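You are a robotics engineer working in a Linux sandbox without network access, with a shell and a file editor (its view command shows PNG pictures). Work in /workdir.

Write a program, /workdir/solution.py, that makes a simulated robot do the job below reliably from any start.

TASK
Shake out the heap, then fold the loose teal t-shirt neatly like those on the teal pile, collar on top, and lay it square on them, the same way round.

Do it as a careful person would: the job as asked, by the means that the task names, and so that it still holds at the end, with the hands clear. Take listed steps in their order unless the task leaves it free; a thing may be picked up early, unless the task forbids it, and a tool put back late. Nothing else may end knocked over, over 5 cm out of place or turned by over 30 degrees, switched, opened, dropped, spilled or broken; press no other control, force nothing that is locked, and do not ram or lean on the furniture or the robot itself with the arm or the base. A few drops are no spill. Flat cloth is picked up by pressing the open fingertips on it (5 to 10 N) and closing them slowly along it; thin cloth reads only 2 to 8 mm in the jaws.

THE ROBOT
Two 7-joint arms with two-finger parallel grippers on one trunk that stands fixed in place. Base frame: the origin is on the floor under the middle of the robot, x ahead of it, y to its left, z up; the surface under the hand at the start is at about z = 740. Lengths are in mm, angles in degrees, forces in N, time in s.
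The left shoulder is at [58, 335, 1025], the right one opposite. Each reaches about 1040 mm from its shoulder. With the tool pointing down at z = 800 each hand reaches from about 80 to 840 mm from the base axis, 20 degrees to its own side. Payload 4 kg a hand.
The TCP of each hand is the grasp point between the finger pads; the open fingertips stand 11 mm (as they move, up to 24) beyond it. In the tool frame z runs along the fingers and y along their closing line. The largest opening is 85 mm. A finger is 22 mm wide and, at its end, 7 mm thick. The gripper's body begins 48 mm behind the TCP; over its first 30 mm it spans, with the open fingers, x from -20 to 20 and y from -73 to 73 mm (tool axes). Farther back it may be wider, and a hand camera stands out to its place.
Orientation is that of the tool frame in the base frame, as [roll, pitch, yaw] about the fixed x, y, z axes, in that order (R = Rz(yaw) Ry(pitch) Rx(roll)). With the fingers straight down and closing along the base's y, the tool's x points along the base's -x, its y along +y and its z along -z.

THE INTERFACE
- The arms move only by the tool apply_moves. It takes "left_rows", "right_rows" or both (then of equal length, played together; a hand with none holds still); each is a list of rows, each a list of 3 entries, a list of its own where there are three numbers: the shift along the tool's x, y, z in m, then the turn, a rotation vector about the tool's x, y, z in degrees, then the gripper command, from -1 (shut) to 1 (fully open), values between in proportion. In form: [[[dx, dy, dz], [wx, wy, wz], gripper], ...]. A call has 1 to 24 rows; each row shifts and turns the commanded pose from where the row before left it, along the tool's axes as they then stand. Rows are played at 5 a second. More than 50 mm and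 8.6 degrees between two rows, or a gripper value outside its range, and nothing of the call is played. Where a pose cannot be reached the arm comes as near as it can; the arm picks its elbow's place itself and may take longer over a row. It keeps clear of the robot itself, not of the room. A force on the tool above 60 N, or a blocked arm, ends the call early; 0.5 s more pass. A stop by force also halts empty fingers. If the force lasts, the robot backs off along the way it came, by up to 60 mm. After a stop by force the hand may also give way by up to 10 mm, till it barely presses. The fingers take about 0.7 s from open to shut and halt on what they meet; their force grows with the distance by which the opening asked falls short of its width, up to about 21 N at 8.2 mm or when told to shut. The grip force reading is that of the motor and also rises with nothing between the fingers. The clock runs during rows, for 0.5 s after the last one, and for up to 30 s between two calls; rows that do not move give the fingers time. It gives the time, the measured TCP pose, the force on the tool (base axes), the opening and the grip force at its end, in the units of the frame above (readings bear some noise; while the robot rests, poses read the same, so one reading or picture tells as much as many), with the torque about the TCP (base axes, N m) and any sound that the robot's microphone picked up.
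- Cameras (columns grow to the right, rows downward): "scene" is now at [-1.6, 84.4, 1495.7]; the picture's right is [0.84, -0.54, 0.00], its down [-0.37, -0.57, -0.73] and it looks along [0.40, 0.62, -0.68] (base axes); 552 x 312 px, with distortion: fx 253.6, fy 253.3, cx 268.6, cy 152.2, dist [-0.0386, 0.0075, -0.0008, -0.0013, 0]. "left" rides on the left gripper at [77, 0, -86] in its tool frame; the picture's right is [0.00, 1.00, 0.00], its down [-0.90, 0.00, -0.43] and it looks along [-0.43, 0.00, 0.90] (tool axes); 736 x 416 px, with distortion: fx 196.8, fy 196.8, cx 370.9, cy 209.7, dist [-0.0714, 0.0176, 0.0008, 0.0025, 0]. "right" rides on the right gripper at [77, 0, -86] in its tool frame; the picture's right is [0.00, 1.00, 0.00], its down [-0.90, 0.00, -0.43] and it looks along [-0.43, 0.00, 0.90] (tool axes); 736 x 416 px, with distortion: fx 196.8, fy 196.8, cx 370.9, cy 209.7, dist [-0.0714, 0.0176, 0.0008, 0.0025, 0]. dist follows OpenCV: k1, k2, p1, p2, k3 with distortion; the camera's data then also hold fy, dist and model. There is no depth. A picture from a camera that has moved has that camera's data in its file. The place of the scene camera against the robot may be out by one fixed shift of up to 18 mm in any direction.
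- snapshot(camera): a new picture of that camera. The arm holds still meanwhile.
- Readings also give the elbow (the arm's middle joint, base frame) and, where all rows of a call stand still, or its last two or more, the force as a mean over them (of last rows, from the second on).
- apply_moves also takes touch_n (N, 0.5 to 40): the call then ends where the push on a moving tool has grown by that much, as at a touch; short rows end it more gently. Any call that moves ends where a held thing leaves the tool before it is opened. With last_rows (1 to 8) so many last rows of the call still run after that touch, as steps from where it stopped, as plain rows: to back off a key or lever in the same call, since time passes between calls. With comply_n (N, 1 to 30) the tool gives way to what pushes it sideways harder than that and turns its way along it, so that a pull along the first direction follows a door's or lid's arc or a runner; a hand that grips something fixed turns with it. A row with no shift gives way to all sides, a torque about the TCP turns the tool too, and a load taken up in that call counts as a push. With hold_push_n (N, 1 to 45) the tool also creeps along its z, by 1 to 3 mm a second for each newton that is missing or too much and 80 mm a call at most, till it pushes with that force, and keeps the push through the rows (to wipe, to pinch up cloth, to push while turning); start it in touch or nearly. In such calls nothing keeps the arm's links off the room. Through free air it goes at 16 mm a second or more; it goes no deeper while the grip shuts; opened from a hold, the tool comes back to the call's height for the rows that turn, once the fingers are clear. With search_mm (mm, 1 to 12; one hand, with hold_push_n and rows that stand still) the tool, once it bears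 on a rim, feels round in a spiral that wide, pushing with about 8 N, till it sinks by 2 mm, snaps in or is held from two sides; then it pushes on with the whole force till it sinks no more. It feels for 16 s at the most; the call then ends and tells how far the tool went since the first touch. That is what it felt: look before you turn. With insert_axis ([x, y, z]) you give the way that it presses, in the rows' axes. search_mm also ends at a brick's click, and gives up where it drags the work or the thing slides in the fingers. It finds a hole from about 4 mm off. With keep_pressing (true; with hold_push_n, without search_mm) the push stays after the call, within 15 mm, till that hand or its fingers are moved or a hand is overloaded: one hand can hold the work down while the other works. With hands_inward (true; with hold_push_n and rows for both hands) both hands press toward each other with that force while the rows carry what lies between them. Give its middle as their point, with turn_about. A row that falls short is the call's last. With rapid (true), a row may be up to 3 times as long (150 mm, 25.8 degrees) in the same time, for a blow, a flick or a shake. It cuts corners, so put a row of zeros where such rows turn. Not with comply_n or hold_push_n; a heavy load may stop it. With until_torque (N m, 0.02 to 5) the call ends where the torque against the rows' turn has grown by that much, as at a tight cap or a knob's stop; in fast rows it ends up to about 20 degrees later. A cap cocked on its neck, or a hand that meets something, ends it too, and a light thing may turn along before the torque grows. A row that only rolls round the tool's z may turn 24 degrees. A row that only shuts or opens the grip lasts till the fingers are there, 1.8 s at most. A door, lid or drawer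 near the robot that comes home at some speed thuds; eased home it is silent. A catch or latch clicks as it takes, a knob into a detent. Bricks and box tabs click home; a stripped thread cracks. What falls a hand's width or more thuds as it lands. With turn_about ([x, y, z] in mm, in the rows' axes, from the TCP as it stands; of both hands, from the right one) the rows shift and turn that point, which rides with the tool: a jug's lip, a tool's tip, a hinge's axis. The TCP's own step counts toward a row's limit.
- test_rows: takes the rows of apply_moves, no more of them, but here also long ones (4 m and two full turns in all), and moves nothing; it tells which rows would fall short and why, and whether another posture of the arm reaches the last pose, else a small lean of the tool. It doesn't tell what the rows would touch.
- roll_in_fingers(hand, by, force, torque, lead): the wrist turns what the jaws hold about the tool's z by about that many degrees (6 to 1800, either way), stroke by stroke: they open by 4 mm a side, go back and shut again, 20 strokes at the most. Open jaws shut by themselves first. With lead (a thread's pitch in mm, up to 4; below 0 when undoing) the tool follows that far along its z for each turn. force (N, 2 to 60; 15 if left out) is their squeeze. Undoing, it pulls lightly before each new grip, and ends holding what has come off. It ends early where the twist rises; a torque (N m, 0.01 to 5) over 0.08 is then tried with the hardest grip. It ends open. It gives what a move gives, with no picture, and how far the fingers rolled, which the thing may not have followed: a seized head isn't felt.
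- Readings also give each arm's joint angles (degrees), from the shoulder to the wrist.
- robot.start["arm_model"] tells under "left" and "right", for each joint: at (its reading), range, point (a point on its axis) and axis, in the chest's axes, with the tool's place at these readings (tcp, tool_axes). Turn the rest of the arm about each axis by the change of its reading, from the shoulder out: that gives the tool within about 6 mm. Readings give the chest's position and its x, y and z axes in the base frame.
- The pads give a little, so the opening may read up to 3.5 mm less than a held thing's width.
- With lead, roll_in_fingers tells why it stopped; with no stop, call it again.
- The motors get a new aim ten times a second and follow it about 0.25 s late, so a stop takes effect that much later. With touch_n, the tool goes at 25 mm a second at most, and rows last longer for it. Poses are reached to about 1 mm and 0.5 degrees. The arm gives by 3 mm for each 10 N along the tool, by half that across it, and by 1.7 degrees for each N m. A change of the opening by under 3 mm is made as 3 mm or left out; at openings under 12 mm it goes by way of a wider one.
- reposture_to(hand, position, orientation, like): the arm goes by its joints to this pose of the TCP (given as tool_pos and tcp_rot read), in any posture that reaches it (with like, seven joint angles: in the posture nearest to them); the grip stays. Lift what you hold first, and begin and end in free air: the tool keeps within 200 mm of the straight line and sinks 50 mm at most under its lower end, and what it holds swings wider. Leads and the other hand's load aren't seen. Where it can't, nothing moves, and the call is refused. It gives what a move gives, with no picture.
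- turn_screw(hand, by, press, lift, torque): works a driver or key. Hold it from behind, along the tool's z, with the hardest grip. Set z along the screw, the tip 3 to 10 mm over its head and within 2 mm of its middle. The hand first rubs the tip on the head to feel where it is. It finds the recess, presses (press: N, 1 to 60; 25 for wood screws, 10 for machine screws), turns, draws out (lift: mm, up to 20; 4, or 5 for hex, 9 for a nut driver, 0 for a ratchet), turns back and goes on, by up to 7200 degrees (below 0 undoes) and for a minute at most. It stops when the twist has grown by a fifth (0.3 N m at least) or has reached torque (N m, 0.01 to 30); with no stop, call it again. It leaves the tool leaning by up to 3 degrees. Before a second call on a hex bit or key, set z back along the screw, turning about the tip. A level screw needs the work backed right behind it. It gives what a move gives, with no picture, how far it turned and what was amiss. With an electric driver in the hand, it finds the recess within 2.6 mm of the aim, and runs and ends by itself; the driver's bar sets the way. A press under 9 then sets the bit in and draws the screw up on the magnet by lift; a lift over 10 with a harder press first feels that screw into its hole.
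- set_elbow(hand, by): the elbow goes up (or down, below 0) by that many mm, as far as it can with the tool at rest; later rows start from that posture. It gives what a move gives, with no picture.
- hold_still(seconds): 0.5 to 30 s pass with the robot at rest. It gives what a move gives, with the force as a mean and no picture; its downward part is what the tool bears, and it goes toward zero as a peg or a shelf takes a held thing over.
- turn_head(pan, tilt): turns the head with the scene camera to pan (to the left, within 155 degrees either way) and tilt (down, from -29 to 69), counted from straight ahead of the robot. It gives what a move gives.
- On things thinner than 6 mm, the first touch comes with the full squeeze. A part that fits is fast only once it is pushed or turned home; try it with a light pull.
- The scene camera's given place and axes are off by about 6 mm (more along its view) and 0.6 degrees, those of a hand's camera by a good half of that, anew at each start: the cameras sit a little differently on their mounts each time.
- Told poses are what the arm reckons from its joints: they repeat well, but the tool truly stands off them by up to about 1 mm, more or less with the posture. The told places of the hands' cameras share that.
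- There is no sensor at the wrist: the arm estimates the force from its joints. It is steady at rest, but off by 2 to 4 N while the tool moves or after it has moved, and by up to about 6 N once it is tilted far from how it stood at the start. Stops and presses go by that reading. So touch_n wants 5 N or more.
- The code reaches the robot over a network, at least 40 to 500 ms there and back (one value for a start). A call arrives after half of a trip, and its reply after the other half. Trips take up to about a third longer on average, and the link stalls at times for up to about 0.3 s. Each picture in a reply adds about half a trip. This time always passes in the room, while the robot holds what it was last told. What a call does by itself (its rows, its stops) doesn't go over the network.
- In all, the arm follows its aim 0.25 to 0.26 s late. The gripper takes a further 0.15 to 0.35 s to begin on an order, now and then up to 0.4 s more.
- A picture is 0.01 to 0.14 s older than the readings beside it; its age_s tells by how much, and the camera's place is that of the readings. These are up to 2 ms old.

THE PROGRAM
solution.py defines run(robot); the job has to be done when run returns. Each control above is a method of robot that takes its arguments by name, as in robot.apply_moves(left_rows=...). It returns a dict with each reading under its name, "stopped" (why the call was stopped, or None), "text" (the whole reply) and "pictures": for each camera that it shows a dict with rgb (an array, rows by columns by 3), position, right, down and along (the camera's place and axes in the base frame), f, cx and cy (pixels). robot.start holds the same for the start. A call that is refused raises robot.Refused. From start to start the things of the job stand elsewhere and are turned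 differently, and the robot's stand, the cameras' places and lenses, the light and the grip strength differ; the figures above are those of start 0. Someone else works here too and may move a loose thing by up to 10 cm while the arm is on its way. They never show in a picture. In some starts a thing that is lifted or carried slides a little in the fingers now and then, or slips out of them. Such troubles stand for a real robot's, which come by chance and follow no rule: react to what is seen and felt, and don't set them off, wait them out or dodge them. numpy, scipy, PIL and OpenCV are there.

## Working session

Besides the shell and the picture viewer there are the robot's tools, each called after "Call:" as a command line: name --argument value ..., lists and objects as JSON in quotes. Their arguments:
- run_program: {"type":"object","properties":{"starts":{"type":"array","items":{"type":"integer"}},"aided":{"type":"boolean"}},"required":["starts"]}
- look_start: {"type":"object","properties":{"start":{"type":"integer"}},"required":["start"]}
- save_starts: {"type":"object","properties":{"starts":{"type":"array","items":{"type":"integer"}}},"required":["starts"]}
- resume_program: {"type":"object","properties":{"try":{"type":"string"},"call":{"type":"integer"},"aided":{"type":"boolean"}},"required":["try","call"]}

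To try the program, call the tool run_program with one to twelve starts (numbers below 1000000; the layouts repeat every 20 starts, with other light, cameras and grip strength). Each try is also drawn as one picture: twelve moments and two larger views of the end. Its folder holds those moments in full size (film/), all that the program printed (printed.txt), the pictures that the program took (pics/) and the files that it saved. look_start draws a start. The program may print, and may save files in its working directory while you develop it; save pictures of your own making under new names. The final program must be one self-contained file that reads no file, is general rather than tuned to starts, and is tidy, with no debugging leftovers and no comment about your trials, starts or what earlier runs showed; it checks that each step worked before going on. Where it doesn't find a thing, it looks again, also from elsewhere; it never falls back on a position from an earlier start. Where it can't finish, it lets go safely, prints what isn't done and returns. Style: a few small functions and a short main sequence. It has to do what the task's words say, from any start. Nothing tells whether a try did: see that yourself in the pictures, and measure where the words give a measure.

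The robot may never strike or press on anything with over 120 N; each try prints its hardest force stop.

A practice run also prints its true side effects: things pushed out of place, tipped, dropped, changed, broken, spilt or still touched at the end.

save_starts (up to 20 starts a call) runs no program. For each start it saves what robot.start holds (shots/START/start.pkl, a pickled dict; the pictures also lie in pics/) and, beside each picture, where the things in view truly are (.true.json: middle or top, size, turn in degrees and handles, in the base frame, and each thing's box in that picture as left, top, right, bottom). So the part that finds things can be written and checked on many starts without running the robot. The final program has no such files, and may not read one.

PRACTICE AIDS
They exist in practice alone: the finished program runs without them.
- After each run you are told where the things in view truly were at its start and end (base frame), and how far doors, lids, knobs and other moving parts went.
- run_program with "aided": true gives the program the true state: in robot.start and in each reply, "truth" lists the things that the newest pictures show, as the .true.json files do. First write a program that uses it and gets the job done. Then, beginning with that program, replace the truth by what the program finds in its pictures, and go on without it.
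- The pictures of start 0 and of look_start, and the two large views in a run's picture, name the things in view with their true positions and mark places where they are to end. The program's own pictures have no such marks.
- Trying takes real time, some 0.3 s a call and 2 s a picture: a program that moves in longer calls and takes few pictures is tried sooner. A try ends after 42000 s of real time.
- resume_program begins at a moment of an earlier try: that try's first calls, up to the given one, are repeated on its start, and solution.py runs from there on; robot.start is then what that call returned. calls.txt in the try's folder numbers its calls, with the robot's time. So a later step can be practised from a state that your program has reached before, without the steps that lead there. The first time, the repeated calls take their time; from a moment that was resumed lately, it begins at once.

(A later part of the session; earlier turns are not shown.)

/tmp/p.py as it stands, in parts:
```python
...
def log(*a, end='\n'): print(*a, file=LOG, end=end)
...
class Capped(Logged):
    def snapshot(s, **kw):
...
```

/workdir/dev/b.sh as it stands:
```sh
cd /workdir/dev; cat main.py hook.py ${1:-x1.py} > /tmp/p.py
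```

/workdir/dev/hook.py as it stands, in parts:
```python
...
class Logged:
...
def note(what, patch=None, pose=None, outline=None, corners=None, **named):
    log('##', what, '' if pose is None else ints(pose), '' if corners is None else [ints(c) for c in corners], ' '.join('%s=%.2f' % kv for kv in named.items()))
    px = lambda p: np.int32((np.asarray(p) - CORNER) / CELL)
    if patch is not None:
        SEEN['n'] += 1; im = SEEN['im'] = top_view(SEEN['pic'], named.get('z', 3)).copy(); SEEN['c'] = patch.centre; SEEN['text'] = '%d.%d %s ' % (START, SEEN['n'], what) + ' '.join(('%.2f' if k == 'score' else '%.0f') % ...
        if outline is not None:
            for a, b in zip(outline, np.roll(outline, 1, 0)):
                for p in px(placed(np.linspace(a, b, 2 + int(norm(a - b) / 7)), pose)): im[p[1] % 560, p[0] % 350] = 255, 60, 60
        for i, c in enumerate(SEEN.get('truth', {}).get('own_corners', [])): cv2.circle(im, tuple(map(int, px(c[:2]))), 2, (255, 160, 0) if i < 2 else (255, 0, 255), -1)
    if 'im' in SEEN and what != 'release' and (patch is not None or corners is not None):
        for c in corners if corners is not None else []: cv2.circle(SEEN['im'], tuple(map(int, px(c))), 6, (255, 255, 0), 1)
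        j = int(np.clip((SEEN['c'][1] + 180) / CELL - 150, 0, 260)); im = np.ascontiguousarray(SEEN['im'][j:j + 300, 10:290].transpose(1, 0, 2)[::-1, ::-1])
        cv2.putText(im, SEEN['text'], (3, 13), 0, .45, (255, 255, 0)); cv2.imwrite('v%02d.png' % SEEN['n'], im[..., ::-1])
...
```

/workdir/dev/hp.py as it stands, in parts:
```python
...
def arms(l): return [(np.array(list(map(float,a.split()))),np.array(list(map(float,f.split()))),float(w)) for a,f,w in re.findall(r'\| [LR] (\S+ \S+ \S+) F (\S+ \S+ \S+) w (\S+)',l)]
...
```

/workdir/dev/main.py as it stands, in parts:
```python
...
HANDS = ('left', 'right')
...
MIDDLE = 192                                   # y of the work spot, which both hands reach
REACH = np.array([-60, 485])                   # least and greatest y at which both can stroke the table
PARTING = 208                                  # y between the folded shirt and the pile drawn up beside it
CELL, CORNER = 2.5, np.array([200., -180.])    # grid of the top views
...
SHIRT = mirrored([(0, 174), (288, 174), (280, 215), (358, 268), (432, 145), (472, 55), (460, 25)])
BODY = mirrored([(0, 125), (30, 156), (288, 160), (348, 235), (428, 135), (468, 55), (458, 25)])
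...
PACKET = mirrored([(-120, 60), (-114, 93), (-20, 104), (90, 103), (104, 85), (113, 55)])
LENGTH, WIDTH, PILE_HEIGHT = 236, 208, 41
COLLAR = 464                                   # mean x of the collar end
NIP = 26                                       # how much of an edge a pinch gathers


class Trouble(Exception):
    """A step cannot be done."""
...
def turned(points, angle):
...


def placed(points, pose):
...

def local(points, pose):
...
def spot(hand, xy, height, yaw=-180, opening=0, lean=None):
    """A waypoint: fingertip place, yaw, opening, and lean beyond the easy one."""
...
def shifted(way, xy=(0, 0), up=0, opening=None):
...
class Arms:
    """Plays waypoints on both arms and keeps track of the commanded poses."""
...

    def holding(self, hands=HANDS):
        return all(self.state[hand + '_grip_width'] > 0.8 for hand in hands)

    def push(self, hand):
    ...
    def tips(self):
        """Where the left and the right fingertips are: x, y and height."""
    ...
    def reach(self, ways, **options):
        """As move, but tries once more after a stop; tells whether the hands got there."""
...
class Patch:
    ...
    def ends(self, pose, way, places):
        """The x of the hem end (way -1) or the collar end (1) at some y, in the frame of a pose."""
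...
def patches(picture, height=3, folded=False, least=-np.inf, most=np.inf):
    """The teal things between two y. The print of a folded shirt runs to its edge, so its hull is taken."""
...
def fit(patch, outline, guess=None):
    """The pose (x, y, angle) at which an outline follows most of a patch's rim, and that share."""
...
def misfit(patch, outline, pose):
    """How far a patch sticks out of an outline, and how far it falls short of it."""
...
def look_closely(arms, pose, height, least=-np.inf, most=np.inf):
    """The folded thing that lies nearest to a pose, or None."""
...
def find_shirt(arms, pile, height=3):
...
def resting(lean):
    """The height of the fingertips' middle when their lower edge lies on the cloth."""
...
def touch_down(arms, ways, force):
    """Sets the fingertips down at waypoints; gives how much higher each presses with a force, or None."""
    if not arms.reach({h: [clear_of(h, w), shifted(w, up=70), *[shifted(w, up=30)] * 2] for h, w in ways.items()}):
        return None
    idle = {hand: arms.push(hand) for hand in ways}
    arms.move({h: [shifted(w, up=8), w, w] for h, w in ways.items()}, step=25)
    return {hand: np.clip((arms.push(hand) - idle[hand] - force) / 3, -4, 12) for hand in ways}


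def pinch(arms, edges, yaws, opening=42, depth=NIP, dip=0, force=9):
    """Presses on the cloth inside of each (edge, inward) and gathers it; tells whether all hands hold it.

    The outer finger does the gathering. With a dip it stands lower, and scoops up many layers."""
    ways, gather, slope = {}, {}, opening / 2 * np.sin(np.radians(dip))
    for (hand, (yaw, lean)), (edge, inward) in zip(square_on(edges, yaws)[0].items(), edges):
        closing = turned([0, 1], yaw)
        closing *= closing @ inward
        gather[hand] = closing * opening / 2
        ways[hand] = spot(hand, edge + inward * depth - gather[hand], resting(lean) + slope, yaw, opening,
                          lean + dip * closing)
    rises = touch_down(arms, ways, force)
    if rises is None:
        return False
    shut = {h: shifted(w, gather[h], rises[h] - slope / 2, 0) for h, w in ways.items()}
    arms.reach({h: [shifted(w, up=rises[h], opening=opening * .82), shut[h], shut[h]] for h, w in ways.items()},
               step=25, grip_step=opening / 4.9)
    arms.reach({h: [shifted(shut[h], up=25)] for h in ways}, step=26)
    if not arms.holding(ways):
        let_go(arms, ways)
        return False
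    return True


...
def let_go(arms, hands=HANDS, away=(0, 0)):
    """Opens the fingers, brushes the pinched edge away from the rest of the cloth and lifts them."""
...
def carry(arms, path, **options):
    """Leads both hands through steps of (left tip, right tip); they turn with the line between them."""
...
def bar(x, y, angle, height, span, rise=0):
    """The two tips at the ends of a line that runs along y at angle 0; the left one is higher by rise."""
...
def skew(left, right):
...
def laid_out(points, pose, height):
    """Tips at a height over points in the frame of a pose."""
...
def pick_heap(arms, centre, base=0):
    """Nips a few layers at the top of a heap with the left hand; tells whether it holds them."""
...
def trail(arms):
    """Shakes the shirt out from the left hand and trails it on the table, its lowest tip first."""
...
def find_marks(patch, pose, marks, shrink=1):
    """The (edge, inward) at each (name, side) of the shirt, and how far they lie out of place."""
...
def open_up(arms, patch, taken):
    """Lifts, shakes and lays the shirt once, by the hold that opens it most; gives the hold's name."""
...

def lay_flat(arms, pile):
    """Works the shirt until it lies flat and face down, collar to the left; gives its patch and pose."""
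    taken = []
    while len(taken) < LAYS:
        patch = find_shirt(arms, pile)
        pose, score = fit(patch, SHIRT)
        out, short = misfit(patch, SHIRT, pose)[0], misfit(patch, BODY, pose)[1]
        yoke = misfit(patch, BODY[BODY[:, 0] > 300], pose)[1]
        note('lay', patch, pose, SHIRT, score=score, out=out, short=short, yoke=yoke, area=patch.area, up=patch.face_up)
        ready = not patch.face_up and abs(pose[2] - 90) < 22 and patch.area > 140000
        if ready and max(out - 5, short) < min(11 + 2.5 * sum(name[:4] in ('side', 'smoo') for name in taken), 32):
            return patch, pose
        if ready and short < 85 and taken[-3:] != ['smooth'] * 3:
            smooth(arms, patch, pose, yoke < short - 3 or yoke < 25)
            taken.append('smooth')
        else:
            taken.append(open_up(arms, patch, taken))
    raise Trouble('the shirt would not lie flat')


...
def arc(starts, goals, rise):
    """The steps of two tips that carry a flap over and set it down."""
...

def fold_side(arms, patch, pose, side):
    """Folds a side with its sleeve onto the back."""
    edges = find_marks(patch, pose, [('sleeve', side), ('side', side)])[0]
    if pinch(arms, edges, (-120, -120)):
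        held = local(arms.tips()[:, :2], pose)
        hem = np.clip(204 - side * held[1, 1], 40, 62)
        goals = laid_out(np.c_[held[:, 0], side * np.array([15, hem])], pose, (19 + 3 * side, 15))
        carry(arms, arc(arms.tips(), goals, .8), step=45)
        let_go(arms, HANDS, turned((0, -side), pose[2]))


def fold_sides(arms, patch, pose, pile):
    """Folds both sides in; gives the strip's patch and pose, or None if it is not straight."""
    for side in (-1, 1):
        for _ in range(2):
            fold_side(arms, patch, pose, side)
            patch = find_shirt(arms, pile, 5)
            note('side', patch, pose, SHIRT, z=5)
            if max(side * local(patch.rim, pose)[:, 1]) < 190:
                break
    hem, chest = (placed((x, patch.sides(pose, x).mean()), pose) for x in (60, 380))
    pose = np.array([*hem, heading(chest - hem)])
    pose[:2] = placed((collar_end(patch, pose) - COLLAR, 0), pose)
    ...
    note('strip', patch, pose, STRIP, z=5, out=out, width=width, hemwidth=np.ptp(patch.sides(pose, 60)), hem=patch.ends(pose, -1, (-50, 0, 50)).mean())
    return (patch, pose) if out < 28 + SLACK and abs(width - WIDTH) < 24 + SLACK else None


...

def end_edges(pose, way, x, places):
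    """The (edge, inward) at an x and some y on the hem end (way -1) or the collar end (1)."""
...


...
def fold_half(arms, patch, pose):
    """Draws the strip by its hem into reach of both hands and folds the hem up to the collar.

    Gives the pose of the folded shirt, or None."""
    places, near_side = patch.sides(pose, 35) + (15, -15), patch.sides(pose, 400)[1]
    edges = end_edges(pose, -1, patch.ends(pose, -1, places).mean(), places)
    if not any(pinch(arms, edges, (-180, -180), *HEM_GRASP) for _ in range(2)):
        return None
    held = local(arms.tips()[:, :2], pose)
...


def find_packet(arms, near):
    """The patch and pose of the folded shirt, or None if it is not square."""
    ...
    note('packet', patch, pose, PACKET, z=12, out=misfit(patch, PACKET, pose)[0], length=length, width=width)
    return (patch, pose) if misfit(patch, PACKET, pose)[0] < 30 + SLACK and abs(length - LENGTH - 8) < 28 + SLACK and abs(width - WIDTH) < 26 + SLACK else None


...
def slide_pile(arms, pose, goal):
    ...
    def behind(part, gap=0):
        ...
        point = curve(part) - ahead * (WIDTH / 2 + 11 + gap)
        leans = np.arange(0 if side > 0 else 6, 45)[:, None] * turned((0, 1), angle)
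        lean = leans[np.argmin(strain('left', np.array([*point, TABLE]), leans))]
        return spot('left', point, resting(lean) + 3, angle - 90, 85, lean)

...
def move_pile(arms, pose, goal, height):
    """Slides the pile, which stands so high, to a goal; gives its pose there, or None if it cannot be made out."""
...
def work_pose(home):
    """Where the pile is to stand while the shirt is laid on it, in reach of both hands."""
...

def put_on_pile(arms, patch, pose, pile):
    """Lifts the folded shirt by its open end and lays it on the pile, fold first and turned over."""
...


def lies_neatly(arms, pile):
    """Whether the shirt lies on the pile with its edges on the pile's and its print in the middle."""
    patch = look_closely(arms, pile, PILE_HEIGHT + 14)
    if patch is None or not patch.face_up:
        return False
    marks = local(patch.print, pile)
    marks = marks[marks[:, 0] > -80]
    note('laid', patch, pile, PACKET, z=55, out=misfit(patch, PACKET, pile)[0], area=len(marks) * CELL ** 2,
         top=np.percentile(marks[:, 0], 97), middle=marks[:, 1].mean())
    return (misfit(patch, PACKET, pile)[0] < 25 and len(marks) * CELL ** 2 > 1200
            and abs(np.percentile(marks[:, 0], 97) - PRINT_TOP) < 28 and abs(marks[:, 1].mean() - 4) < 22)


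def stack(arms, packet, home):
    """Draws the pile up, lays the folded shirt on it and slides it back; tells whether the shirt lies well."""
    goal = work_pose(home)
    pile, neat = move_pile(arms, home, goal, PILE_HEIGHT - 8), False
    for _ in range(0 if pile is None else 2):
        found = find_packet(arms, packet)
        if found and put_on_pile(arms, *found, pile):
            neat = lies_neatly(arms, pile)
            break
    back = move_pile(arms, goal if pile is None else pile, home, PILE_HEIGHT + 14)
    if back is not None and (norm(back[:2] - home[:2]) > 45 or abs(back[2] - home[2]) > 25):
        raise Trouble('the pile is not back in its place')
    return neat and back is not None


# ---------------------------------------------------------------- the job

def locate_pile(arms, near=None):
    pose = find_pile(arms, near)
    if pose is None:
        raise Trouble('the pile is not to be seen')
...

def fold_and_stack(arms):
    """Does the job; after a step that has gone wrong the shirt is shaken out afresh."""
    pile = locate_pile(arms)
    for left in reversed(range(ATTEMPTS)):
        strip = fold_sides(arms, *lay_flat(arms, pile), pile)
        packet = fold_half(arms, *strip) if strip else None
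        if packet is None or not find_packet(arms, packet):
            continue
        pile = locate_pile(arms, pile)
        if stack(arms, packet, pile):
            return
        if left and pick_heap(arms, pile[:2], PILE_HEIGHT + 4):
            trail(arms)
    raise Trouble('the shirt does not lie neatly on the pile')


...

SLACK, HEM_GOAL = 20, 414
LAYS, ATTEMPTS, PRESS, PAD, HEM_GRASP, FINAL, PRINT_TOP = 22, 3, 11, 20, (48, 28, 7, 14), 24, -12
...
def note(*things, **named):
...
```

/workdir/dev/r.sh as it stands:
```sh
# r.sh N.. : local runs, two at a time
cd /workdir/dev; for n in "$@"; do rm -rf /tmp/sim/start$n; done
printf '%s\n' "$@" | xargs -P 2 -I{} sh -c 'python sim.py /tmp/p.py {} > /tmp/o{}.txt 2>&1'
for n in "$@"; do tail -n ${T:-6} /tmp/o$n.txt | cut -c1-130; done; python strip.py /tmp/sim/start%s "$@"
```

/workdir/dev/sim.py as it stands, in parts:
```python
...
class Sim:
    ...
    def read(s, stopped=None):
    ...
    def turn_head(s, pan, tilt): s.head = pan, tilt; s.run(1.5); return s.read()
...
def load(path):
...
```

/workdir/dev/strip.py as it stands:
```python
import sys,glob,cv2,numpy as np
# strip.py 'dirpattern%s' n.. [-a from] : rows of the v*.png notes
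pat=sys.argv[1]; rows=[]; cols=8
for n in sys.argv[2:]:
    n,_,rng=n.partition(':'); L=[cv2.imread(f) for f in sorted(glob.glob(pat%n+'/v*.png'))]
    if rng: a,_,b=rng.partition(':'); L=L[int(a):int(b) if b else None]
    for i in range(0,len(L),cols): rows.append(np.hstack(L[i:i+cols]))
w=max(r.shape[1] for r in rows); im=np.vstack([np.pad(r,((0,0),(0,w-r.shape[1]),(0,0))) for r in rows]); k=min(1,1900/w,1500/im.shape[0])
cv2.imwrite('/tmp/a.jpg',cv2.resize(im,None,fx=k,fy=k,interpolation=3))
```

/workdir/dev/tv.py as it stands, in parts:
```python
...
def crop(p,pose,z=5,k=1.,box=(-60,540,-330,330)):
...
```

View /tmp/a.jpg

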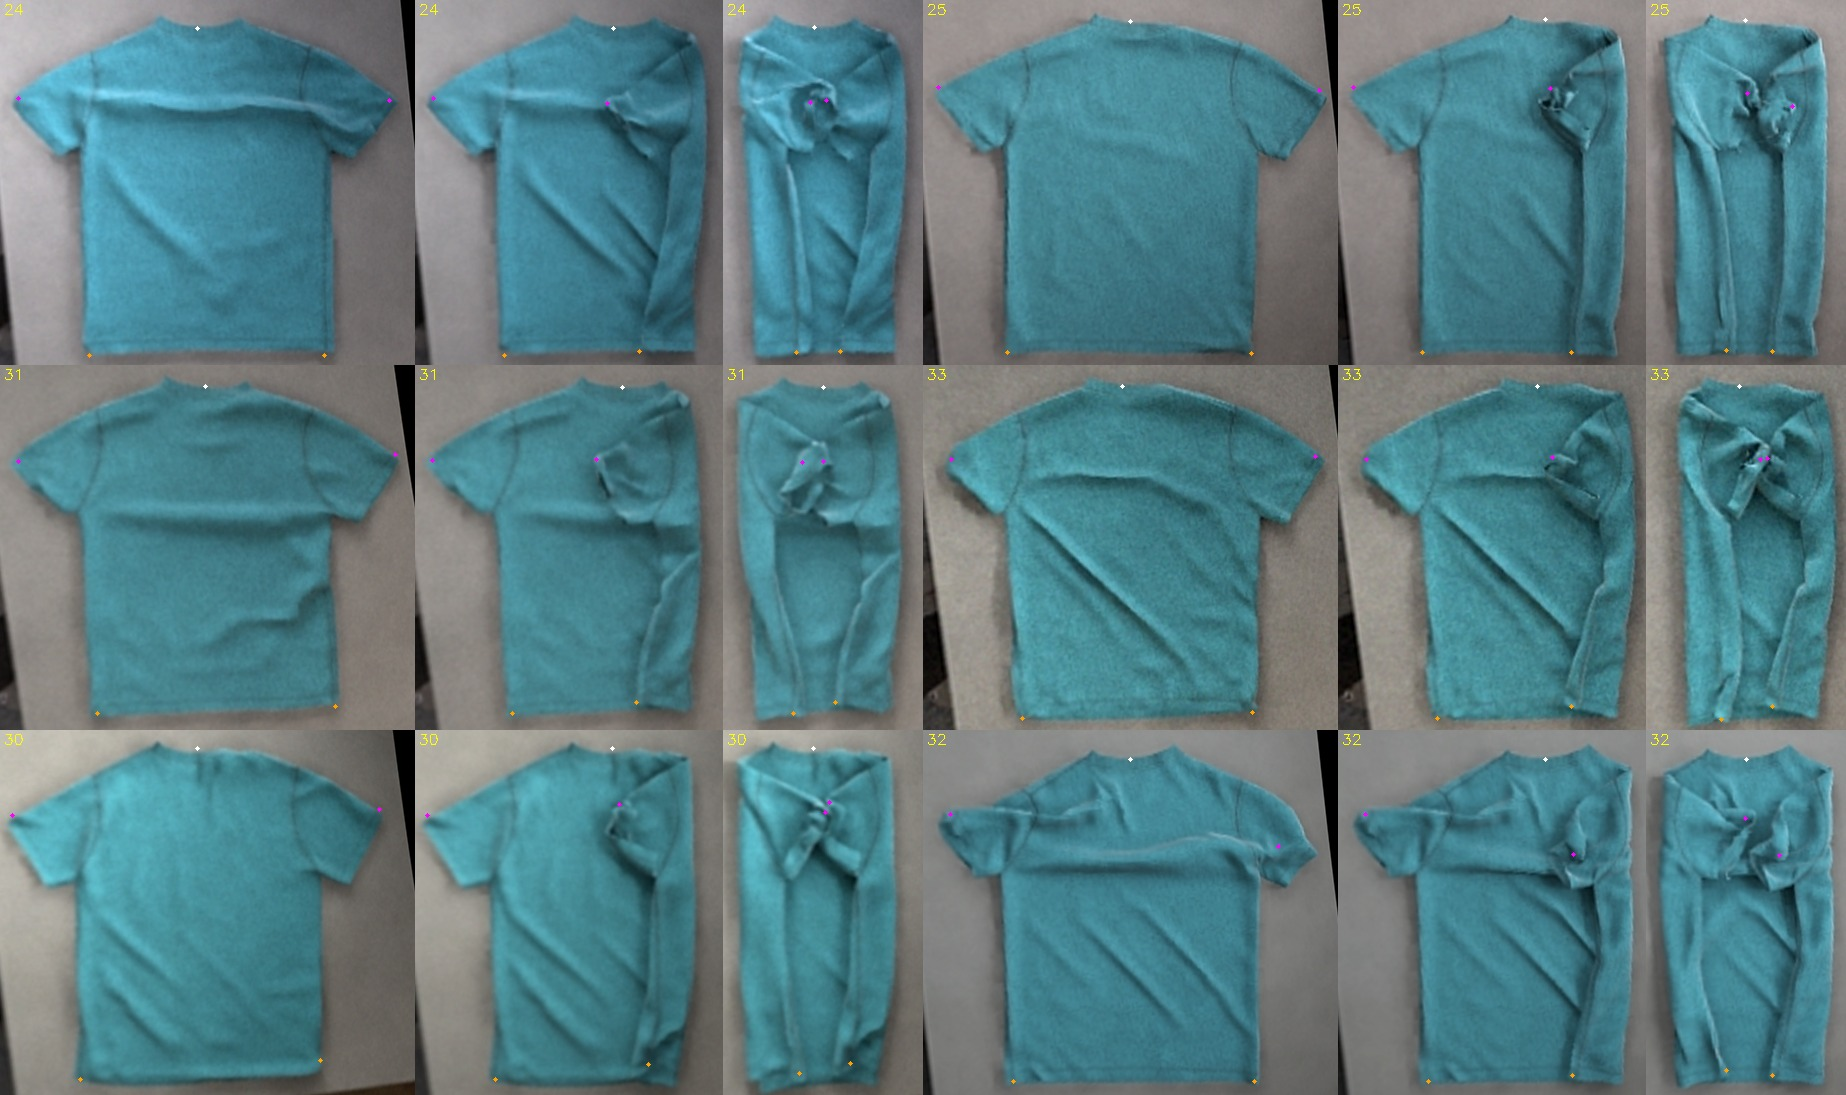

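```bash
cd /workdir/dev; python - <<'E'
import re
for s in range(24,36):
    o=''; t=0
    for l in open(f'../runs/013_start{s}/log.txt'):
        q=re.search(r' t (\d+)',l)
        if q: t=int(q[1])
        if l.startswith('## lay'):
            d=dict(re.findall(r'(\w+)=(\S+)',l)); a=int(l.split()[4]); rd=float(d['up'])==0 and abs(a-90)<22 and float(d['area'])>140000
            o+=' [%d/%d/%d]'%(float(d['out']),float(d['short']),float(d['yoke'])) if rd else ' .'
        if l.startswith('## hold'): o+=l.split()[2][:2]+(l.split()[3] if l.split()[2]=='side' else '')
        if l.startswith('FLAT'): o+=' FLAT@%d'%t; break
    print(s,o)
E
grep -h -B1 -A12 '## laid' ../runs/013_start25/log.txt | cut -c1-150 | tail -13
```

```text
24  .he .ti .en .co .to .si1 [10/10/10] FLAT@151
25  .he .ti .en .co .si-1 .si1 [44/66/14]sm [10/52/52]sm [11/38/14]sm [11/43/23]si1 [8/17/17] FLAT@226
26  .he .ti .en .co .co .ti .en .co .si1 .si-1 .si-1 .si1 [6/30/20]sm [8/27/27]sm [8/16/16] FLAT@304
27  .he .ti .ti .en .co .to .si1 [8/17/8]sm [9/24/14]sm [10/32/9]sm [12/28/28]si1 [10/22/4] FLAT@235
28  .he .ti .en .co .si-1 .si1 [12/28/20]sm [16/27/16]sm [14/27/27]sm [8/19/19] FLAT@192
29  .he .ti .en .ti .co .si1 [9/42/42]sm [9/33/33]sm [12/35/35]sm [11/39/39]si1 [10/21/21] FLAT@192
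30  .he .ti .en .si1 [10/26/26]sm [12/27/27]sm [4/14/14] FLAT@133
31  .he .ti .en .co .si-1 .si1 [11/37/2]sm [6/47/26]sm [9/62/31]sm .si1 [6/14/9] FLAT@238
32  .he .ti .en .co .si-1 .ti .co .co .si-1 .si1 [11/15/15] FLAT@245
33  .he .ti .co .si1 .si-1 [8/40/6]sm [16/38/30]sm [9/32/2]sm [20/35/10]si1 [6/14/14] FLAT@201
34  .he .ti .en .co .si-1 .si1 [28/84/84]sm [12/65/65]sm .si1 [10/32/4]sm [17/40/2]sm [14/46/-2]sm [19/26/4] FLAT@248
35  .he .ti .en .ti .en .co .to .si1 [8/19/14]sm [12/52/24]sm [12/71/39]sm .si1 .si-1 .si1 .he .si-1 .si1 .si1
c147 snap truth ['624 367 785', '605 308 790', '520 354 792', '503 417 791'] neck 619 326 796 open 0.28 top 821.0 pile 491 356 771 -11.0 pile 500 350 
## laid 502 351 -12  z=55.00 out=14.00 area=3612.50 top=10.87 middle=1.10
c148  9 real 10 dt 3.3 t 340 | L 468 199 806 F 0 -1 2 w 85.2 q 42 38 30 109 -19 40 -80 
c149  2 real 8 dt 2.6 t 343 | L 469 199 757 F 0 0 0 w 85.2 q 40 44 27 110 -23 33 -78 
c150  20 real 196 dt 4.8 t 348 | L 519 607 767 F 2 -11 20 w 87.7 q -10 52 31 89 -26 46 -60 
c151  1 real 34 dt 1.5 t 349 | L 520 594 751 F 0 -1 4 w 85.9 q -8 52 31 91 -26 42 -61 
   NOTE stopped in row 1 (left hand): the held thing left the tool; the commanded pose is now the measured one
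c152  1 real 4 dt 1.0 t 350 | L 527 580 757 F 0 0 0 w 85.2 q -7 52 31 90 -26 44 -62 
c153  3 real 4 dt 1.3 t 351 | L 527 580 898 F -2 0 1 w 85.2 q -4 40 37 84 -19 62 -66 
c154  10 real 10 dt 3.5 t 355 | L 455 724 1080 F 0 1 2 w 85.2 q -50 36 -12 51 7 94 41 | R 519 -132 981 F -1 0 0 w 85.2 q 12 30 -19 80 10 71 -32 
c155 snap truth ['570 797 785', '588 738 790', '491 729 792', '441 771 790'] neck 590 761 794 open 0.29 top 821.0 pile 466 713 771 23.0 pile 475 706 7
## pile 488 720 20  z=55.00 error=20.79
```

```bash
cd /workdir/dev
python - <<'E'
import glob,re,cv2,numpy as np,tv
m=tv.m; R=[]
for s in (24,25,27,28,29,30,31,33):
    f=sorted(glob.glob(f'../runs/013_start{s}/pics/*scene.png'))[-1]; p=tv.load(f)
    l=[l for l in open(f'../runs/013_start{s}/log.txt') if l.startswith('## laid')][-1]; pile=np.array(list(map(float,l.split()[2:5])))
    im=tv.crop(p,pile,62,1.5,(-170,170,-170,170)).copy()
    P=m.patches(p,62,True); o=''
    for q in P:
        k=m.local(q.print,pile); 
        for a in np.int32(np.c_[170-k[:,1],170-k[:,0]]/1.5): im[a[1]%226,a[0]%226]=255,0,0
        k=k[(k[:,0]>-85)&(k[:,0]<40)&(abs(k[:,1])<90)]; o+=' n %d y %.1f med %.1f top %.0f'%(len(k),k[:,1].mean(),np.median(k[:,1]),np.percentile(k[:,0],97))
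    print(s,l.split()[-2:],o); R.append(im)
cv2.imwrite('/tmp/a.jpg',np.hstack(R)[...,::-1])
E
```

```text
24 ['top=-5.74', 'middle=-6.73']  n 813 y 0.7 med 2.0 top 8
25 ['top=10.87', 'middle=1.10']  n 770 y 15.2 med 13.9 top 6
27 ['top=11.27', 'middle=-7.60']  n 1028 y 3.5 med 7.1 top 23
28 ['top=24.02', 'middle=-16.43']  n 1267 y -13.3 med -13.9 top 28
29 ['top=11.00', 'middle=-5.89']  n 1269 y 14.3 med 17.7 top 33
30 ['top=17.01', 'middle=-25.22']  n 1302 y -17.5 med -16.7 top 27
31 ['top=-2.72', 'middle=6.55']  n 590 y -0.2 med 0.1 top -17
33 ['top=8.24', 'middle=-32.19']  n 954 y -23.4 med -23.8 top 13
```

View /tmp/a.jpg

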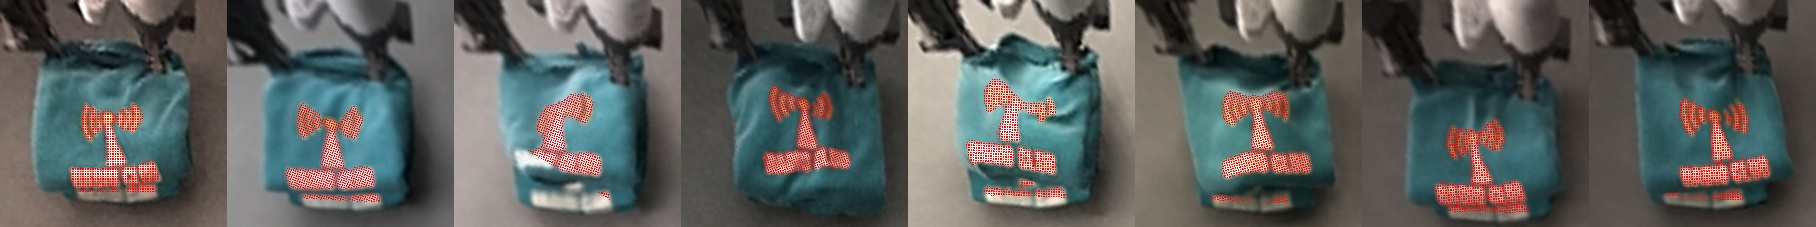

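```bash
cd /workdir/dev; python - <<'E'
import re,glob
for run in ('012','013'):
  for d in sorted(glob.glob(f'../runs/{run}_start*')):
    L=[l for l in open(d+'/log.txt') if 'NOTE' not in l]; o=''; top=None; pile=None
    for i,l in enumerate(L):
        q=re.search(r"neck (\S+) (\S+) (\S+) open \S+ top (\S+)",l)
        if q: top=(int(q[2]),float(q[4])-740)
        q=re.match(r'c\d+  (\d+) .* \| L (\S+) (\S+) (\S+) F (\S+) (\S+) (\S+) w (\S+) q[^|]*$',l)
        if q and int(q[1])>10 and float(q[8])>80 and int(q[4])<790:
            o+=' | y%s z%s F %s %s %s w%s shirt %s'%(q[3],q[4],q[5],q[6],q[7],q[8],top if int(q[3])>520 else '')
    if o: print(run,d[-2:],o)
E
```

```text
012 12  | y466 z758 F -5 -2 -2 w85.3 shirt  | y698 z763 F -4 -15 17 w85.6 shirt (336, 94.0)
012 13  | y464 z754 F -1 1 1 w85.1 shirt  | y662 z760 F -2 -3 5 w86.1 shirt (358, 88.0)
012 14  | y466 z757 F 0 2 -2 w85.1 shirt  | y623 z761 F 2 -6 8 w85.8 shirt (360, 99.0)
012 15  | y466 z758 F -1 0 1 w85.3 shirt  | y602 z755 F -1 -2 2 w85.3 shirt (244, 93.0)
012 17  | y462 z753 F 1 0 0 w85.3 shirt  | y604 z757 F 0 -4 1 w85.3 shirt (342, 87.0)
012 19  | y464 z754 F 1 -1 0 w85.1 shirt  | y618 z764 F -1 -11 14 w84.7 shirt (335, 82.0)
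012 20  | y457 z754 F 1 0 2 w85.2 shirt  | y740 z754 F 2 0 0 w85.2 shirt (309, 90.0)
012 21  | y459 z758 F 1 1 0 w85.1 shirt  | y704 z757 F 1 -1 0 w85.1 shirt (386, 80.0)
012 22  | y456 z756 F 0 1 0 w85.2 shirt 
012 23  | y485 z754 F 0 0 -2 w85.2 shirt  | y737 z766 F 1 -12 14 w86.8 shirt (314, 80.0)
013 24  | y513 z756 F 1 2 0 w85.1 shirt  | y684 z758 F 1 -3 5 w85.5 shirt (342, 85.0)
013 25  | y468 z757 F -1 2 2 w85.2 shirt  | y607 z767 F 2 -11 20 w87.7 shirt (326, 81.0)
013 27  | y468 z759 F -1 2 2 w85.3 shirt  | y634 z768 F 4 -11 16 w86.7 shirt (304, 100.0)
013 28  | y466 z756 F -1 0 0 w85.2 shirt  | y701 z759 F -2 -4 5 w85.5 shirt (395, 90.0)
013 29  | y513 z758 F 0 0 -1 w85.3 shirt  | y685 z766 F -1 -14 16 w86.1 shirt (296, 104.0)
013 30  | y488 z758 F -1 2 -1 w85.1 shirt  | y688 z763 F 0 -9 10 w85.8 shirt (354, 92.0)
013 31  | y469 z759 F 1 1 -1 w85.1 shirt  | y656 z756 F 0 -2 -1 w85.1 shirt (363, 80.0)
013 33  | y470 z757 F -2 1 -4 w85.0 shirt  | y661 z764 F -2 -10 11 w85.8 shirt (340, 76.0)
013 34  | y471 z757 F 0 0 -1 w84.7 shirt  | y625 z758 F 0 -2 0 w85.1 shirt (344, 82.0)
```

```bash
cd /workdir/dev; python - <<'E'
import re
s=open('main.py').read()
def sub(a,b,n=1):
    global s
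    assert s.count(a)>=1,a
    s=s.replace(a,b) if n==0 else s.replace(a,b,n)
def cut(name):
    global s
    i=s.index('def %s('%name); j=s.index('\n\n\n',i)+3; s=s[:i]+s[j:]
def put(name,text):
    global s
    i=s.index('def %s('%name); j=s.index('\n\n\n',i); s=s[:i]+text.strip('\n')+s[j:]
sub("REACH = np.array([-60, 485])                   # least and greatest y at which both can stroke the table\n","")
sub("NIP = 26                                       # how much of an edge a pinch gathers\n",
"NIP = 26                                       # how much of an edge a pinch gathers\nLAST_RETRY, LAST_LAY = 520, 720                # times after which no fresh attempt, and no lay, is begun\n")
cut('stroke'); cut('smooth'); cut('end_edges')
sub('''    def holding(self, hands=HANDS):
        return all(self.state[hand + '_grip_width'] > 0.8 for hand in hands)
''','''    def holding(self, hands=HANDS, least=0.8):
        return all(self.state[hand + '_grip_width'] > least for hand in hands)

    def may_retry(self):
        return self.state['time'] < LAST_RETRY
''')
sub("- force) / 3, -4, 12)","- force) / 3, -7, 12)")
sub("def pinch(arms, edges, yaws, opening=42, depth=NIP, dip=0, force=9):","def pinch(arms, edges, yaws, opening=42, depth=NIP, dip=0, force=9, least=0.8):")
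sub("The outer finger does the gathering. With a dip it stands lower, and scoops up many layers.","The outer finger does the gathering. With a dip it stands lower, and scoops up many layers.\n    Cloth that is thinner in the jaws than the least is let go again.")
sub('''    if not arms.holding(ways):
        let_go(arms, ways)
        return False
    return True
''','''    if not arms.holding(ways, least):
        note('release thin', corners=[], w=min(arms.state[h + '_grip_width'] for h in ways))
        arms.reach({h: [shifted(shut[h], up=14)] for h in ways}, step=26)
        let_go(arms, ways, -np.mean([inward for _, inward in edges], axis=0))
        return False
    return True


def pinch_layers(arms, pose, way, ends, places, depth, dip, least):
    """Pinches all layers at the hem end (way -1) or the collar end (1); deeper if the first pinch is too thin."""
    edges = [(placed(edge, pose), turned((-way, 0), pose[2])) for edge in zip(ends, places)]
    return (pinch(arms, edges, (-180, -180), depth + 22, depth, dip, 19, least)
            or pinch(arms, edges, (-180, -180), depth + 36, depth + 13, dip, 21))
''')
put('lay_flat','''
def lay_flat(arms, pile):
    """Works the shirt until it lies flat and face down, collar to the left; gives its patch and pose."""
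    taken, near_misses = [], 0
    while True:
        patch = find_shirt(arms, pile)
        pose, score = fit(patch, SHIRT)
        error = max(misfit(patch, SHIRT, pose)[0] - 5, misfit(patch, BODY, pose)[1])
        yoke = misfit(patch, BODY[BODY[:, 0] > 300], pose)[1]
        note('lay', patch, pose, SHIRT, score=score, out=misfit(patch, SHIRT, pose)[0], short=misfit(patch, BODY, pose)[1], yoke=yoke, area=patch.area, up=patch.face_up)
        ready = not patch.face_up and abs(pose[2] - 90) < 22 and patch.area > 140000
        allowance = 5 * min(near_misses, 4) if arms.may_retry() else 20 + 10 * near_misses
        if ready and error < 24 + allowance and yoke < 17 + .6 * allowance:
            return patch, pose
        if arms.state['time'] > LAST_LAY:
            raise Trouble('the shirt would not lie flat')
        near_misses += ready
        taken.append(open_up(arms, patch, [] if ready and near_misses % 4 else taken))
''')
put('fold_side','''
def fold_side(arms, patch, pose, side):
    """Folds a side with its sleeve onto the back."""
    edges = find_marks(patch, pose, [('sleeve', side), ('side', side)])[0]
    if pinch(arms, edges, (-120, -120)):
        sleeve, corner = local(arms.tips()[:, :2], pose)
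        along = np.clip(patch.ends(pose, -1, [60 * side])[0] + 16, corner[0] - 15, corner[0])
        across = side * np.clip(204 - side * corner[1], 40, 62)
        goals = laid_out(np.array([(sleeve[0], side * SLEEVE), (along, across)]), pose, (19 + 3 * side, 15))
        carry(arms, arc(arms.tips(), goals, .8), step=45)
        let_go(arms, HANDS, turned((0, -side), pose[2]))
''')
sub("    return (patch, pose) if out < 28 + SLACK and abs(width - WIDTH) < 24 + SLACK else None","    straight = out < 22 + SLACK and abs(width - WIDTH + 7) < 21 + SLACK\n    return (patch, pose) if straight or not arms.may_retry() else None")
sub('''    edges = end_edges(pose, -1, patch.ends(pose, -1, places).mean(), places)
    if not any(pinch(arms, edges, (-180, -180), *HEM_GRASP) for _ in range(2)):
''','''    if not pinch_layers(arms, pose, -1, patch.ends(pose, -1, places), places, HEM_DEPTH, 12, 2.5):
''')
sub("    return (patch, pose) if misfit(patch, PACKET, pose)[0] < 30 + SLACK and abs(length - LENGTH - 8) < 28 + SLACK and abs(width - WIDTH) < 26 + SLACK else None",
"    square = misfit(patch, PACKET, pose)[0] < 26 + SLACK and abs(length - LENGTH - 8) < 20 + SLACK and abs(width - WIDTH) < 22 + SLACK\n    return (patch, pose) if square or not arms.may_retry() else None")
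sub('''        leans = np.arange(0 if side > 0 else 6, 45)[:, None] * turned((0, 1), angle)
''','''        leans = np.arange(45)[:, None] * turned((0, 1), angle)
''')
sub("return spot('left', point, resting(lean) + 3, angle - 90, 85, lean)","return spot('left', point, resting(lean) + (3 if side > 0 else PUSH), angle - 180 + 90 * side, 85, lean)")
put('put_on_pile','''
def print_place(patch, pile):
    """The x of the top of a folded shirt's print and the y of its middle, in the frame of the pile."""
    marks = local(patch.print, pile)
    top = np.percentile(marks[:, 0], 97)
    return top, marks[marks[:, 0] > top - 80, 1].mean()


def sight_print(arms, pile, height):
    """The y of the print on top of the pile as the head camera shows it, or nan."""
    found = patches(arms.robot.snapshot(camera='scene')['pictures']['scene'], height, True, PARTING)
    return next((print_place(patch, pile)[1] for patch in found if patch.face_up), np.nan)


def laying_path(pile, hang, span, aside):
    """The steps that draw the hanging shirt onto the pile, fold first, with the fold brought aside to the left."""
    pose = np.array([*placed((hang - LENGTH / 2, 0), pile), pile[2] - np.degrees(aside / hang)])
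    steps = ((-hang - 50, hang + 28), (-hang - 48, hang - 20), (-hang * .68 - 6, hang * .8),
             (-hang * .24 - 6, hang * .47), (-20, 45), (0, FINAL))
    return [bar(*placed((x, 0), pose), pose[2], PILE_HEIGHT + height, span) for x, height in steps]


def lay_on_pile(arms, pile, hang, span, sighted):
    """Lays the hanging shirt down, and once more if its print misses the place of the one sighted under it."""
    path = laying_path(pile, hang, span, 8)
    if not carry(arms, np.linspace(arms.tips(), path[0], 5)[1:], step=45) or not carry(arms, path[1:], step=32):
        return False
    off = sight_print(arms, pile, PILE_HEIGHT + 36) - sighted + 2
    note('release off', corners=[], off=off, sighted=sighted)
    if abs(off) > 11:
        path = laying_path(pile, hang, span, 8 - np.clip(.8 * off, -30, 30))
        done = carry(arms, [path[3], path[2], path[0]], step=45) and carry(arms, path[1:], step=32)
        note('release off', corners=[], off=sight_print(arms, pile, PILE_HEIGHT + 36) - sighted + 2)
        return done
    return True


def put_on_pile(arms, packet, pile):
    """Lifts the folded shirt by its open end and lays it on the pile, turned over; tells whether it got there."""
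    sighted, places = sight_print(arms, pile, PILE_HEIGHT), (-72, 72)
    patch, pose = find_packet(arms, packet) or (None, None)
    if not patch or not pinch_layers(arms, pose, 1, [patch.ends(pose, 1, places).mean()] * 2, places, 47, 8, 4.25):
        return False
    held, fold = local(arms.tips()[:, :2], pose), local(patch.rim, pose)[:, 0].min()
    hang, span = held[:, 0].mean() - fold, norm(held[0] - held[1])
    lift = [laid_out(held - (hang * (1 - np.cos(a)), 0), pose, 25 + hang * np.sin(a)) for a in np.radians([20, 45, 70, 90])]
    if carry(arms, lift, step=45) and lay_on_pile(arms, pile, hang, span, sighted):
        let_go(arms, HANDS, turned((1, 0), pile[2]))
        return True
    carry(arms, [arms.tips() * (1, 1, 0) + (0, 0, 400), *(bar(560, 40, -40, height, span) for height in (400, 40))])
    let_go(arms)
    return False
''')
sub("    if not carry(arms, np.linspace(arms.tips(), path[0], 5)[1:], step=45) or not carry(arms, path[1:], step=32):",
"    here, there = ([*tips.mean(0)[:2], skew(*tips), path[0][0, 2], span] for tips in (arms.tips(), path[0]))\n    if not (carry(arms, [bar(*step) for step in np.linspace(here, there, 5)], step=45) and carry(arms, path[1:], step=32)):")
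put('lies_neatly','''
def lies_neatly(arms, pile):
    """Whether the shirt lies on the pile with its edges on the pile's and its print in the middle."""
    patch = look_closely(arms, pile, PILE_HEIGHT + 14)
    if patch is None or not patch.face_up:
        return False
    overhang = (np.abs(local(patch.rim, pile)) - (LENGTH / 2 + 4, WIDTH / 2 + 4)).max()
    top, middle = print_place(patch, pile)
    note('laid', patch, pile, PACKET, z=55, out=overhang, top=top, middle=middle)
    return overhang < 20 and abs(top) < 24 and abs(middle + 2) < 22
''')
put('stack','''
def stack(arms, packet, home):
    """Draws the pile up, lays the folded shirt on it and slides it back; tells whether the shirt lies well.

    A shirt that does not is taken off again."""
    goal = work_pose(home)
    pile = move_pile(arms, home, goal, PILE_HEIGHT - 8)
    laid = pile is not None and put_on_pile(arms, packet, pile)
    neat = laid and lies_neatly(arms, pile)
    back = move_pile(arms, goal if pile is None else pile, home + (0, 5, 0), PILE_HEIGHT + 14)
    if back is not None and (norm(back[:2] - home[:2]) > 45 or abs(back[2] - home[2]) > 25):
        raise Trouble('the pile is not back in its place')
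    if neat and back is not None:
        return True
    if not arms.may_retry():
        raise Trouble('the shirt does not lie neatly on the pile')
    if (laid or back is None) and pick_heap(arms, home[:2], PILE_HEIGHT + 4):
        trail(arms)
    return False
''')
put('fold_and_stack','''
def fold_and_stack(arms):
    """Does the job; after a step that has gone wrong the shirt is shaken out afresh."""
    arms.robot.turn_head(pan=18, tilt=48)
    pile = locate_pile(arms)
    while True:
        strip = fold_sides(arms, *lay_flat(arms, pile), pile)
        packet = fold_half(arms, *strip) if strip else None
        if packet is not None and find_packet(arms, packet):
            pile = locate_pile(arms, pile)
            if stack(arms, packet, pile):
                return
''')
i=s.index('SLACK, HEM_GOAL'); j=s.index('\n\n\n',i)
s=s[:i]+"SLACK, HEM_GOAL, HEM_DEPTH, SLEEVE, FINAL, PUSH = 0, 417, 38, 0, 22, 3"+s[j:]
open('main.py','w').write(s)
h=open('hook.py').read().replace("what != 'release'","not what.startswith('release')"); open('hook.py','w').write(h)
E
cat > x1.py <<'E'


real_run = run
def run(robot):
    global HEM_DEPTH, SLEEVE, PUSH, SLACK, LAST_RETRY, LAST_LAY, lay_flat, HEM_GOAL
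    if os.environ.get('LAYERS'): HEM_GOAL = 430
    HEM_DEPTH, SLEEVE, PUSH = [36, 41][START % 2], [0, 0, -6][START % 3], [3, 0][START // 2 % 2]
    LAST_RETRY, LAST_LAY = 0, 360
    Arms.may_retry = lambda s: SEEN['phase'] == 'lay' and s.state['time'] < 290
    log('VARIANT', HEM_DEPTH, SLEEVE, PUSH)
    plain = lay_flat
    def lay_flat(*a):
        if SEEN.get('phase') == 'fold' and r.t > 270: raise Trouble('no time for another attempt')
        SEEN['phase'] = 'lay'
        found = plain(*a); SEEN['phase'] = 'fold'; log('FLAT', SEEN['n']); return found
    r = SEEN['robot'] = Logged(robot)
    try: real_run(r)
    except Exception:
        import traceback; log(traceback.format_exc())
E
sh b.sh; LAYERS=1 FLAT=1 T=5 sh r.sh 0 1; grep -h -E '##|NOTE|Error' /tmp/sim/start0/log.txt /tmp/sim/start1/log.txt | grep -v '## release  ' | cut -c1-130
```

```text
  !! shelf t 13 call 7 right [ 716. -188. 1186.]
  !! singularright t 49 call 25 [ 32.  40.   0. 113. -34.   9.  10.]
  !! shelf t 64 call 34 left [ 743. -225.  773.]
Not done: the shirt does not lie neatly on the pile
== start 0 sim 147 awake 50 real 28
  !! singularright t 46 call 25 [ 36.  40.   3. 113. -32.   9.   2.]
Not done: the shirt does not lie neatly on the pile
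== start 1 sim 129 awake 41 real 24
## pile 488 829 25  z=33.00 error=27.58
## lay 555 -31 90  score=0.88 out=4.00 short=4.00 yoke=2.00 area=171131.25 up=0.00
## side 555 -31 90  z=5.00
## side 555 -31 90  z=5.00
## strip 607 -39 99  z=5.00 out=42.00 width=217.91 hemwidth=259.57 hem=4.01
## release thin  [] w=1.70
## collar 644 -289 99  z=6.00 along=-2.05 across=45.02 width=232.98
## packet 529 55 98  z=12.00 out=92.79 length=240.06 width=292.21
## pile 483 844 22  z=33.00 error=16.39
## pile 512 346 -14  z=33.00 error=20.78
## packet 529 55 99  z=12.00 out=88.79 length=239.95 width=288.08
## release thin  [] w=2.70
## release off  [] off=4.17 sighted=2.17
## laid 512 346 -14  z=55.00 out=33.88 top=-19.50 middle=2.58
## pile 466 867 19  z=55.00 error=69.58
## pile 456 826 -20  z=33.00 error=37.97
## lay 555 -21 90  score=0.92 out=2.80 short=2.00 yoke=-2.00 area=172587.50 up=0.00
## side 555 -21 90  z=5.00
## side 555 -21 90  z=5.00
## strip 572 -28 94  z=5.00 out=8.00 width=212.01 hemwidth=206.83 hem=4.04
## collar 592 -293 94  z=6.00 along=-19.96 across=10.64 width=210.93
## packet 544 51 93  z=12.00 out=38.39 length=239.70 width=241.13
## pile 454 822 -15  z=33.00 error=16.78
## pile 468 356 18  z=33.00 error=17.60
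## packet 544 51 93  z=12.00 out=37.58 length=239.97 width=241.26
## release off  [] off=-8.58 sighted=3.76
## laid 468 356 18  z=55.00 out=96.89 top=88.10 middle=-120.06
```

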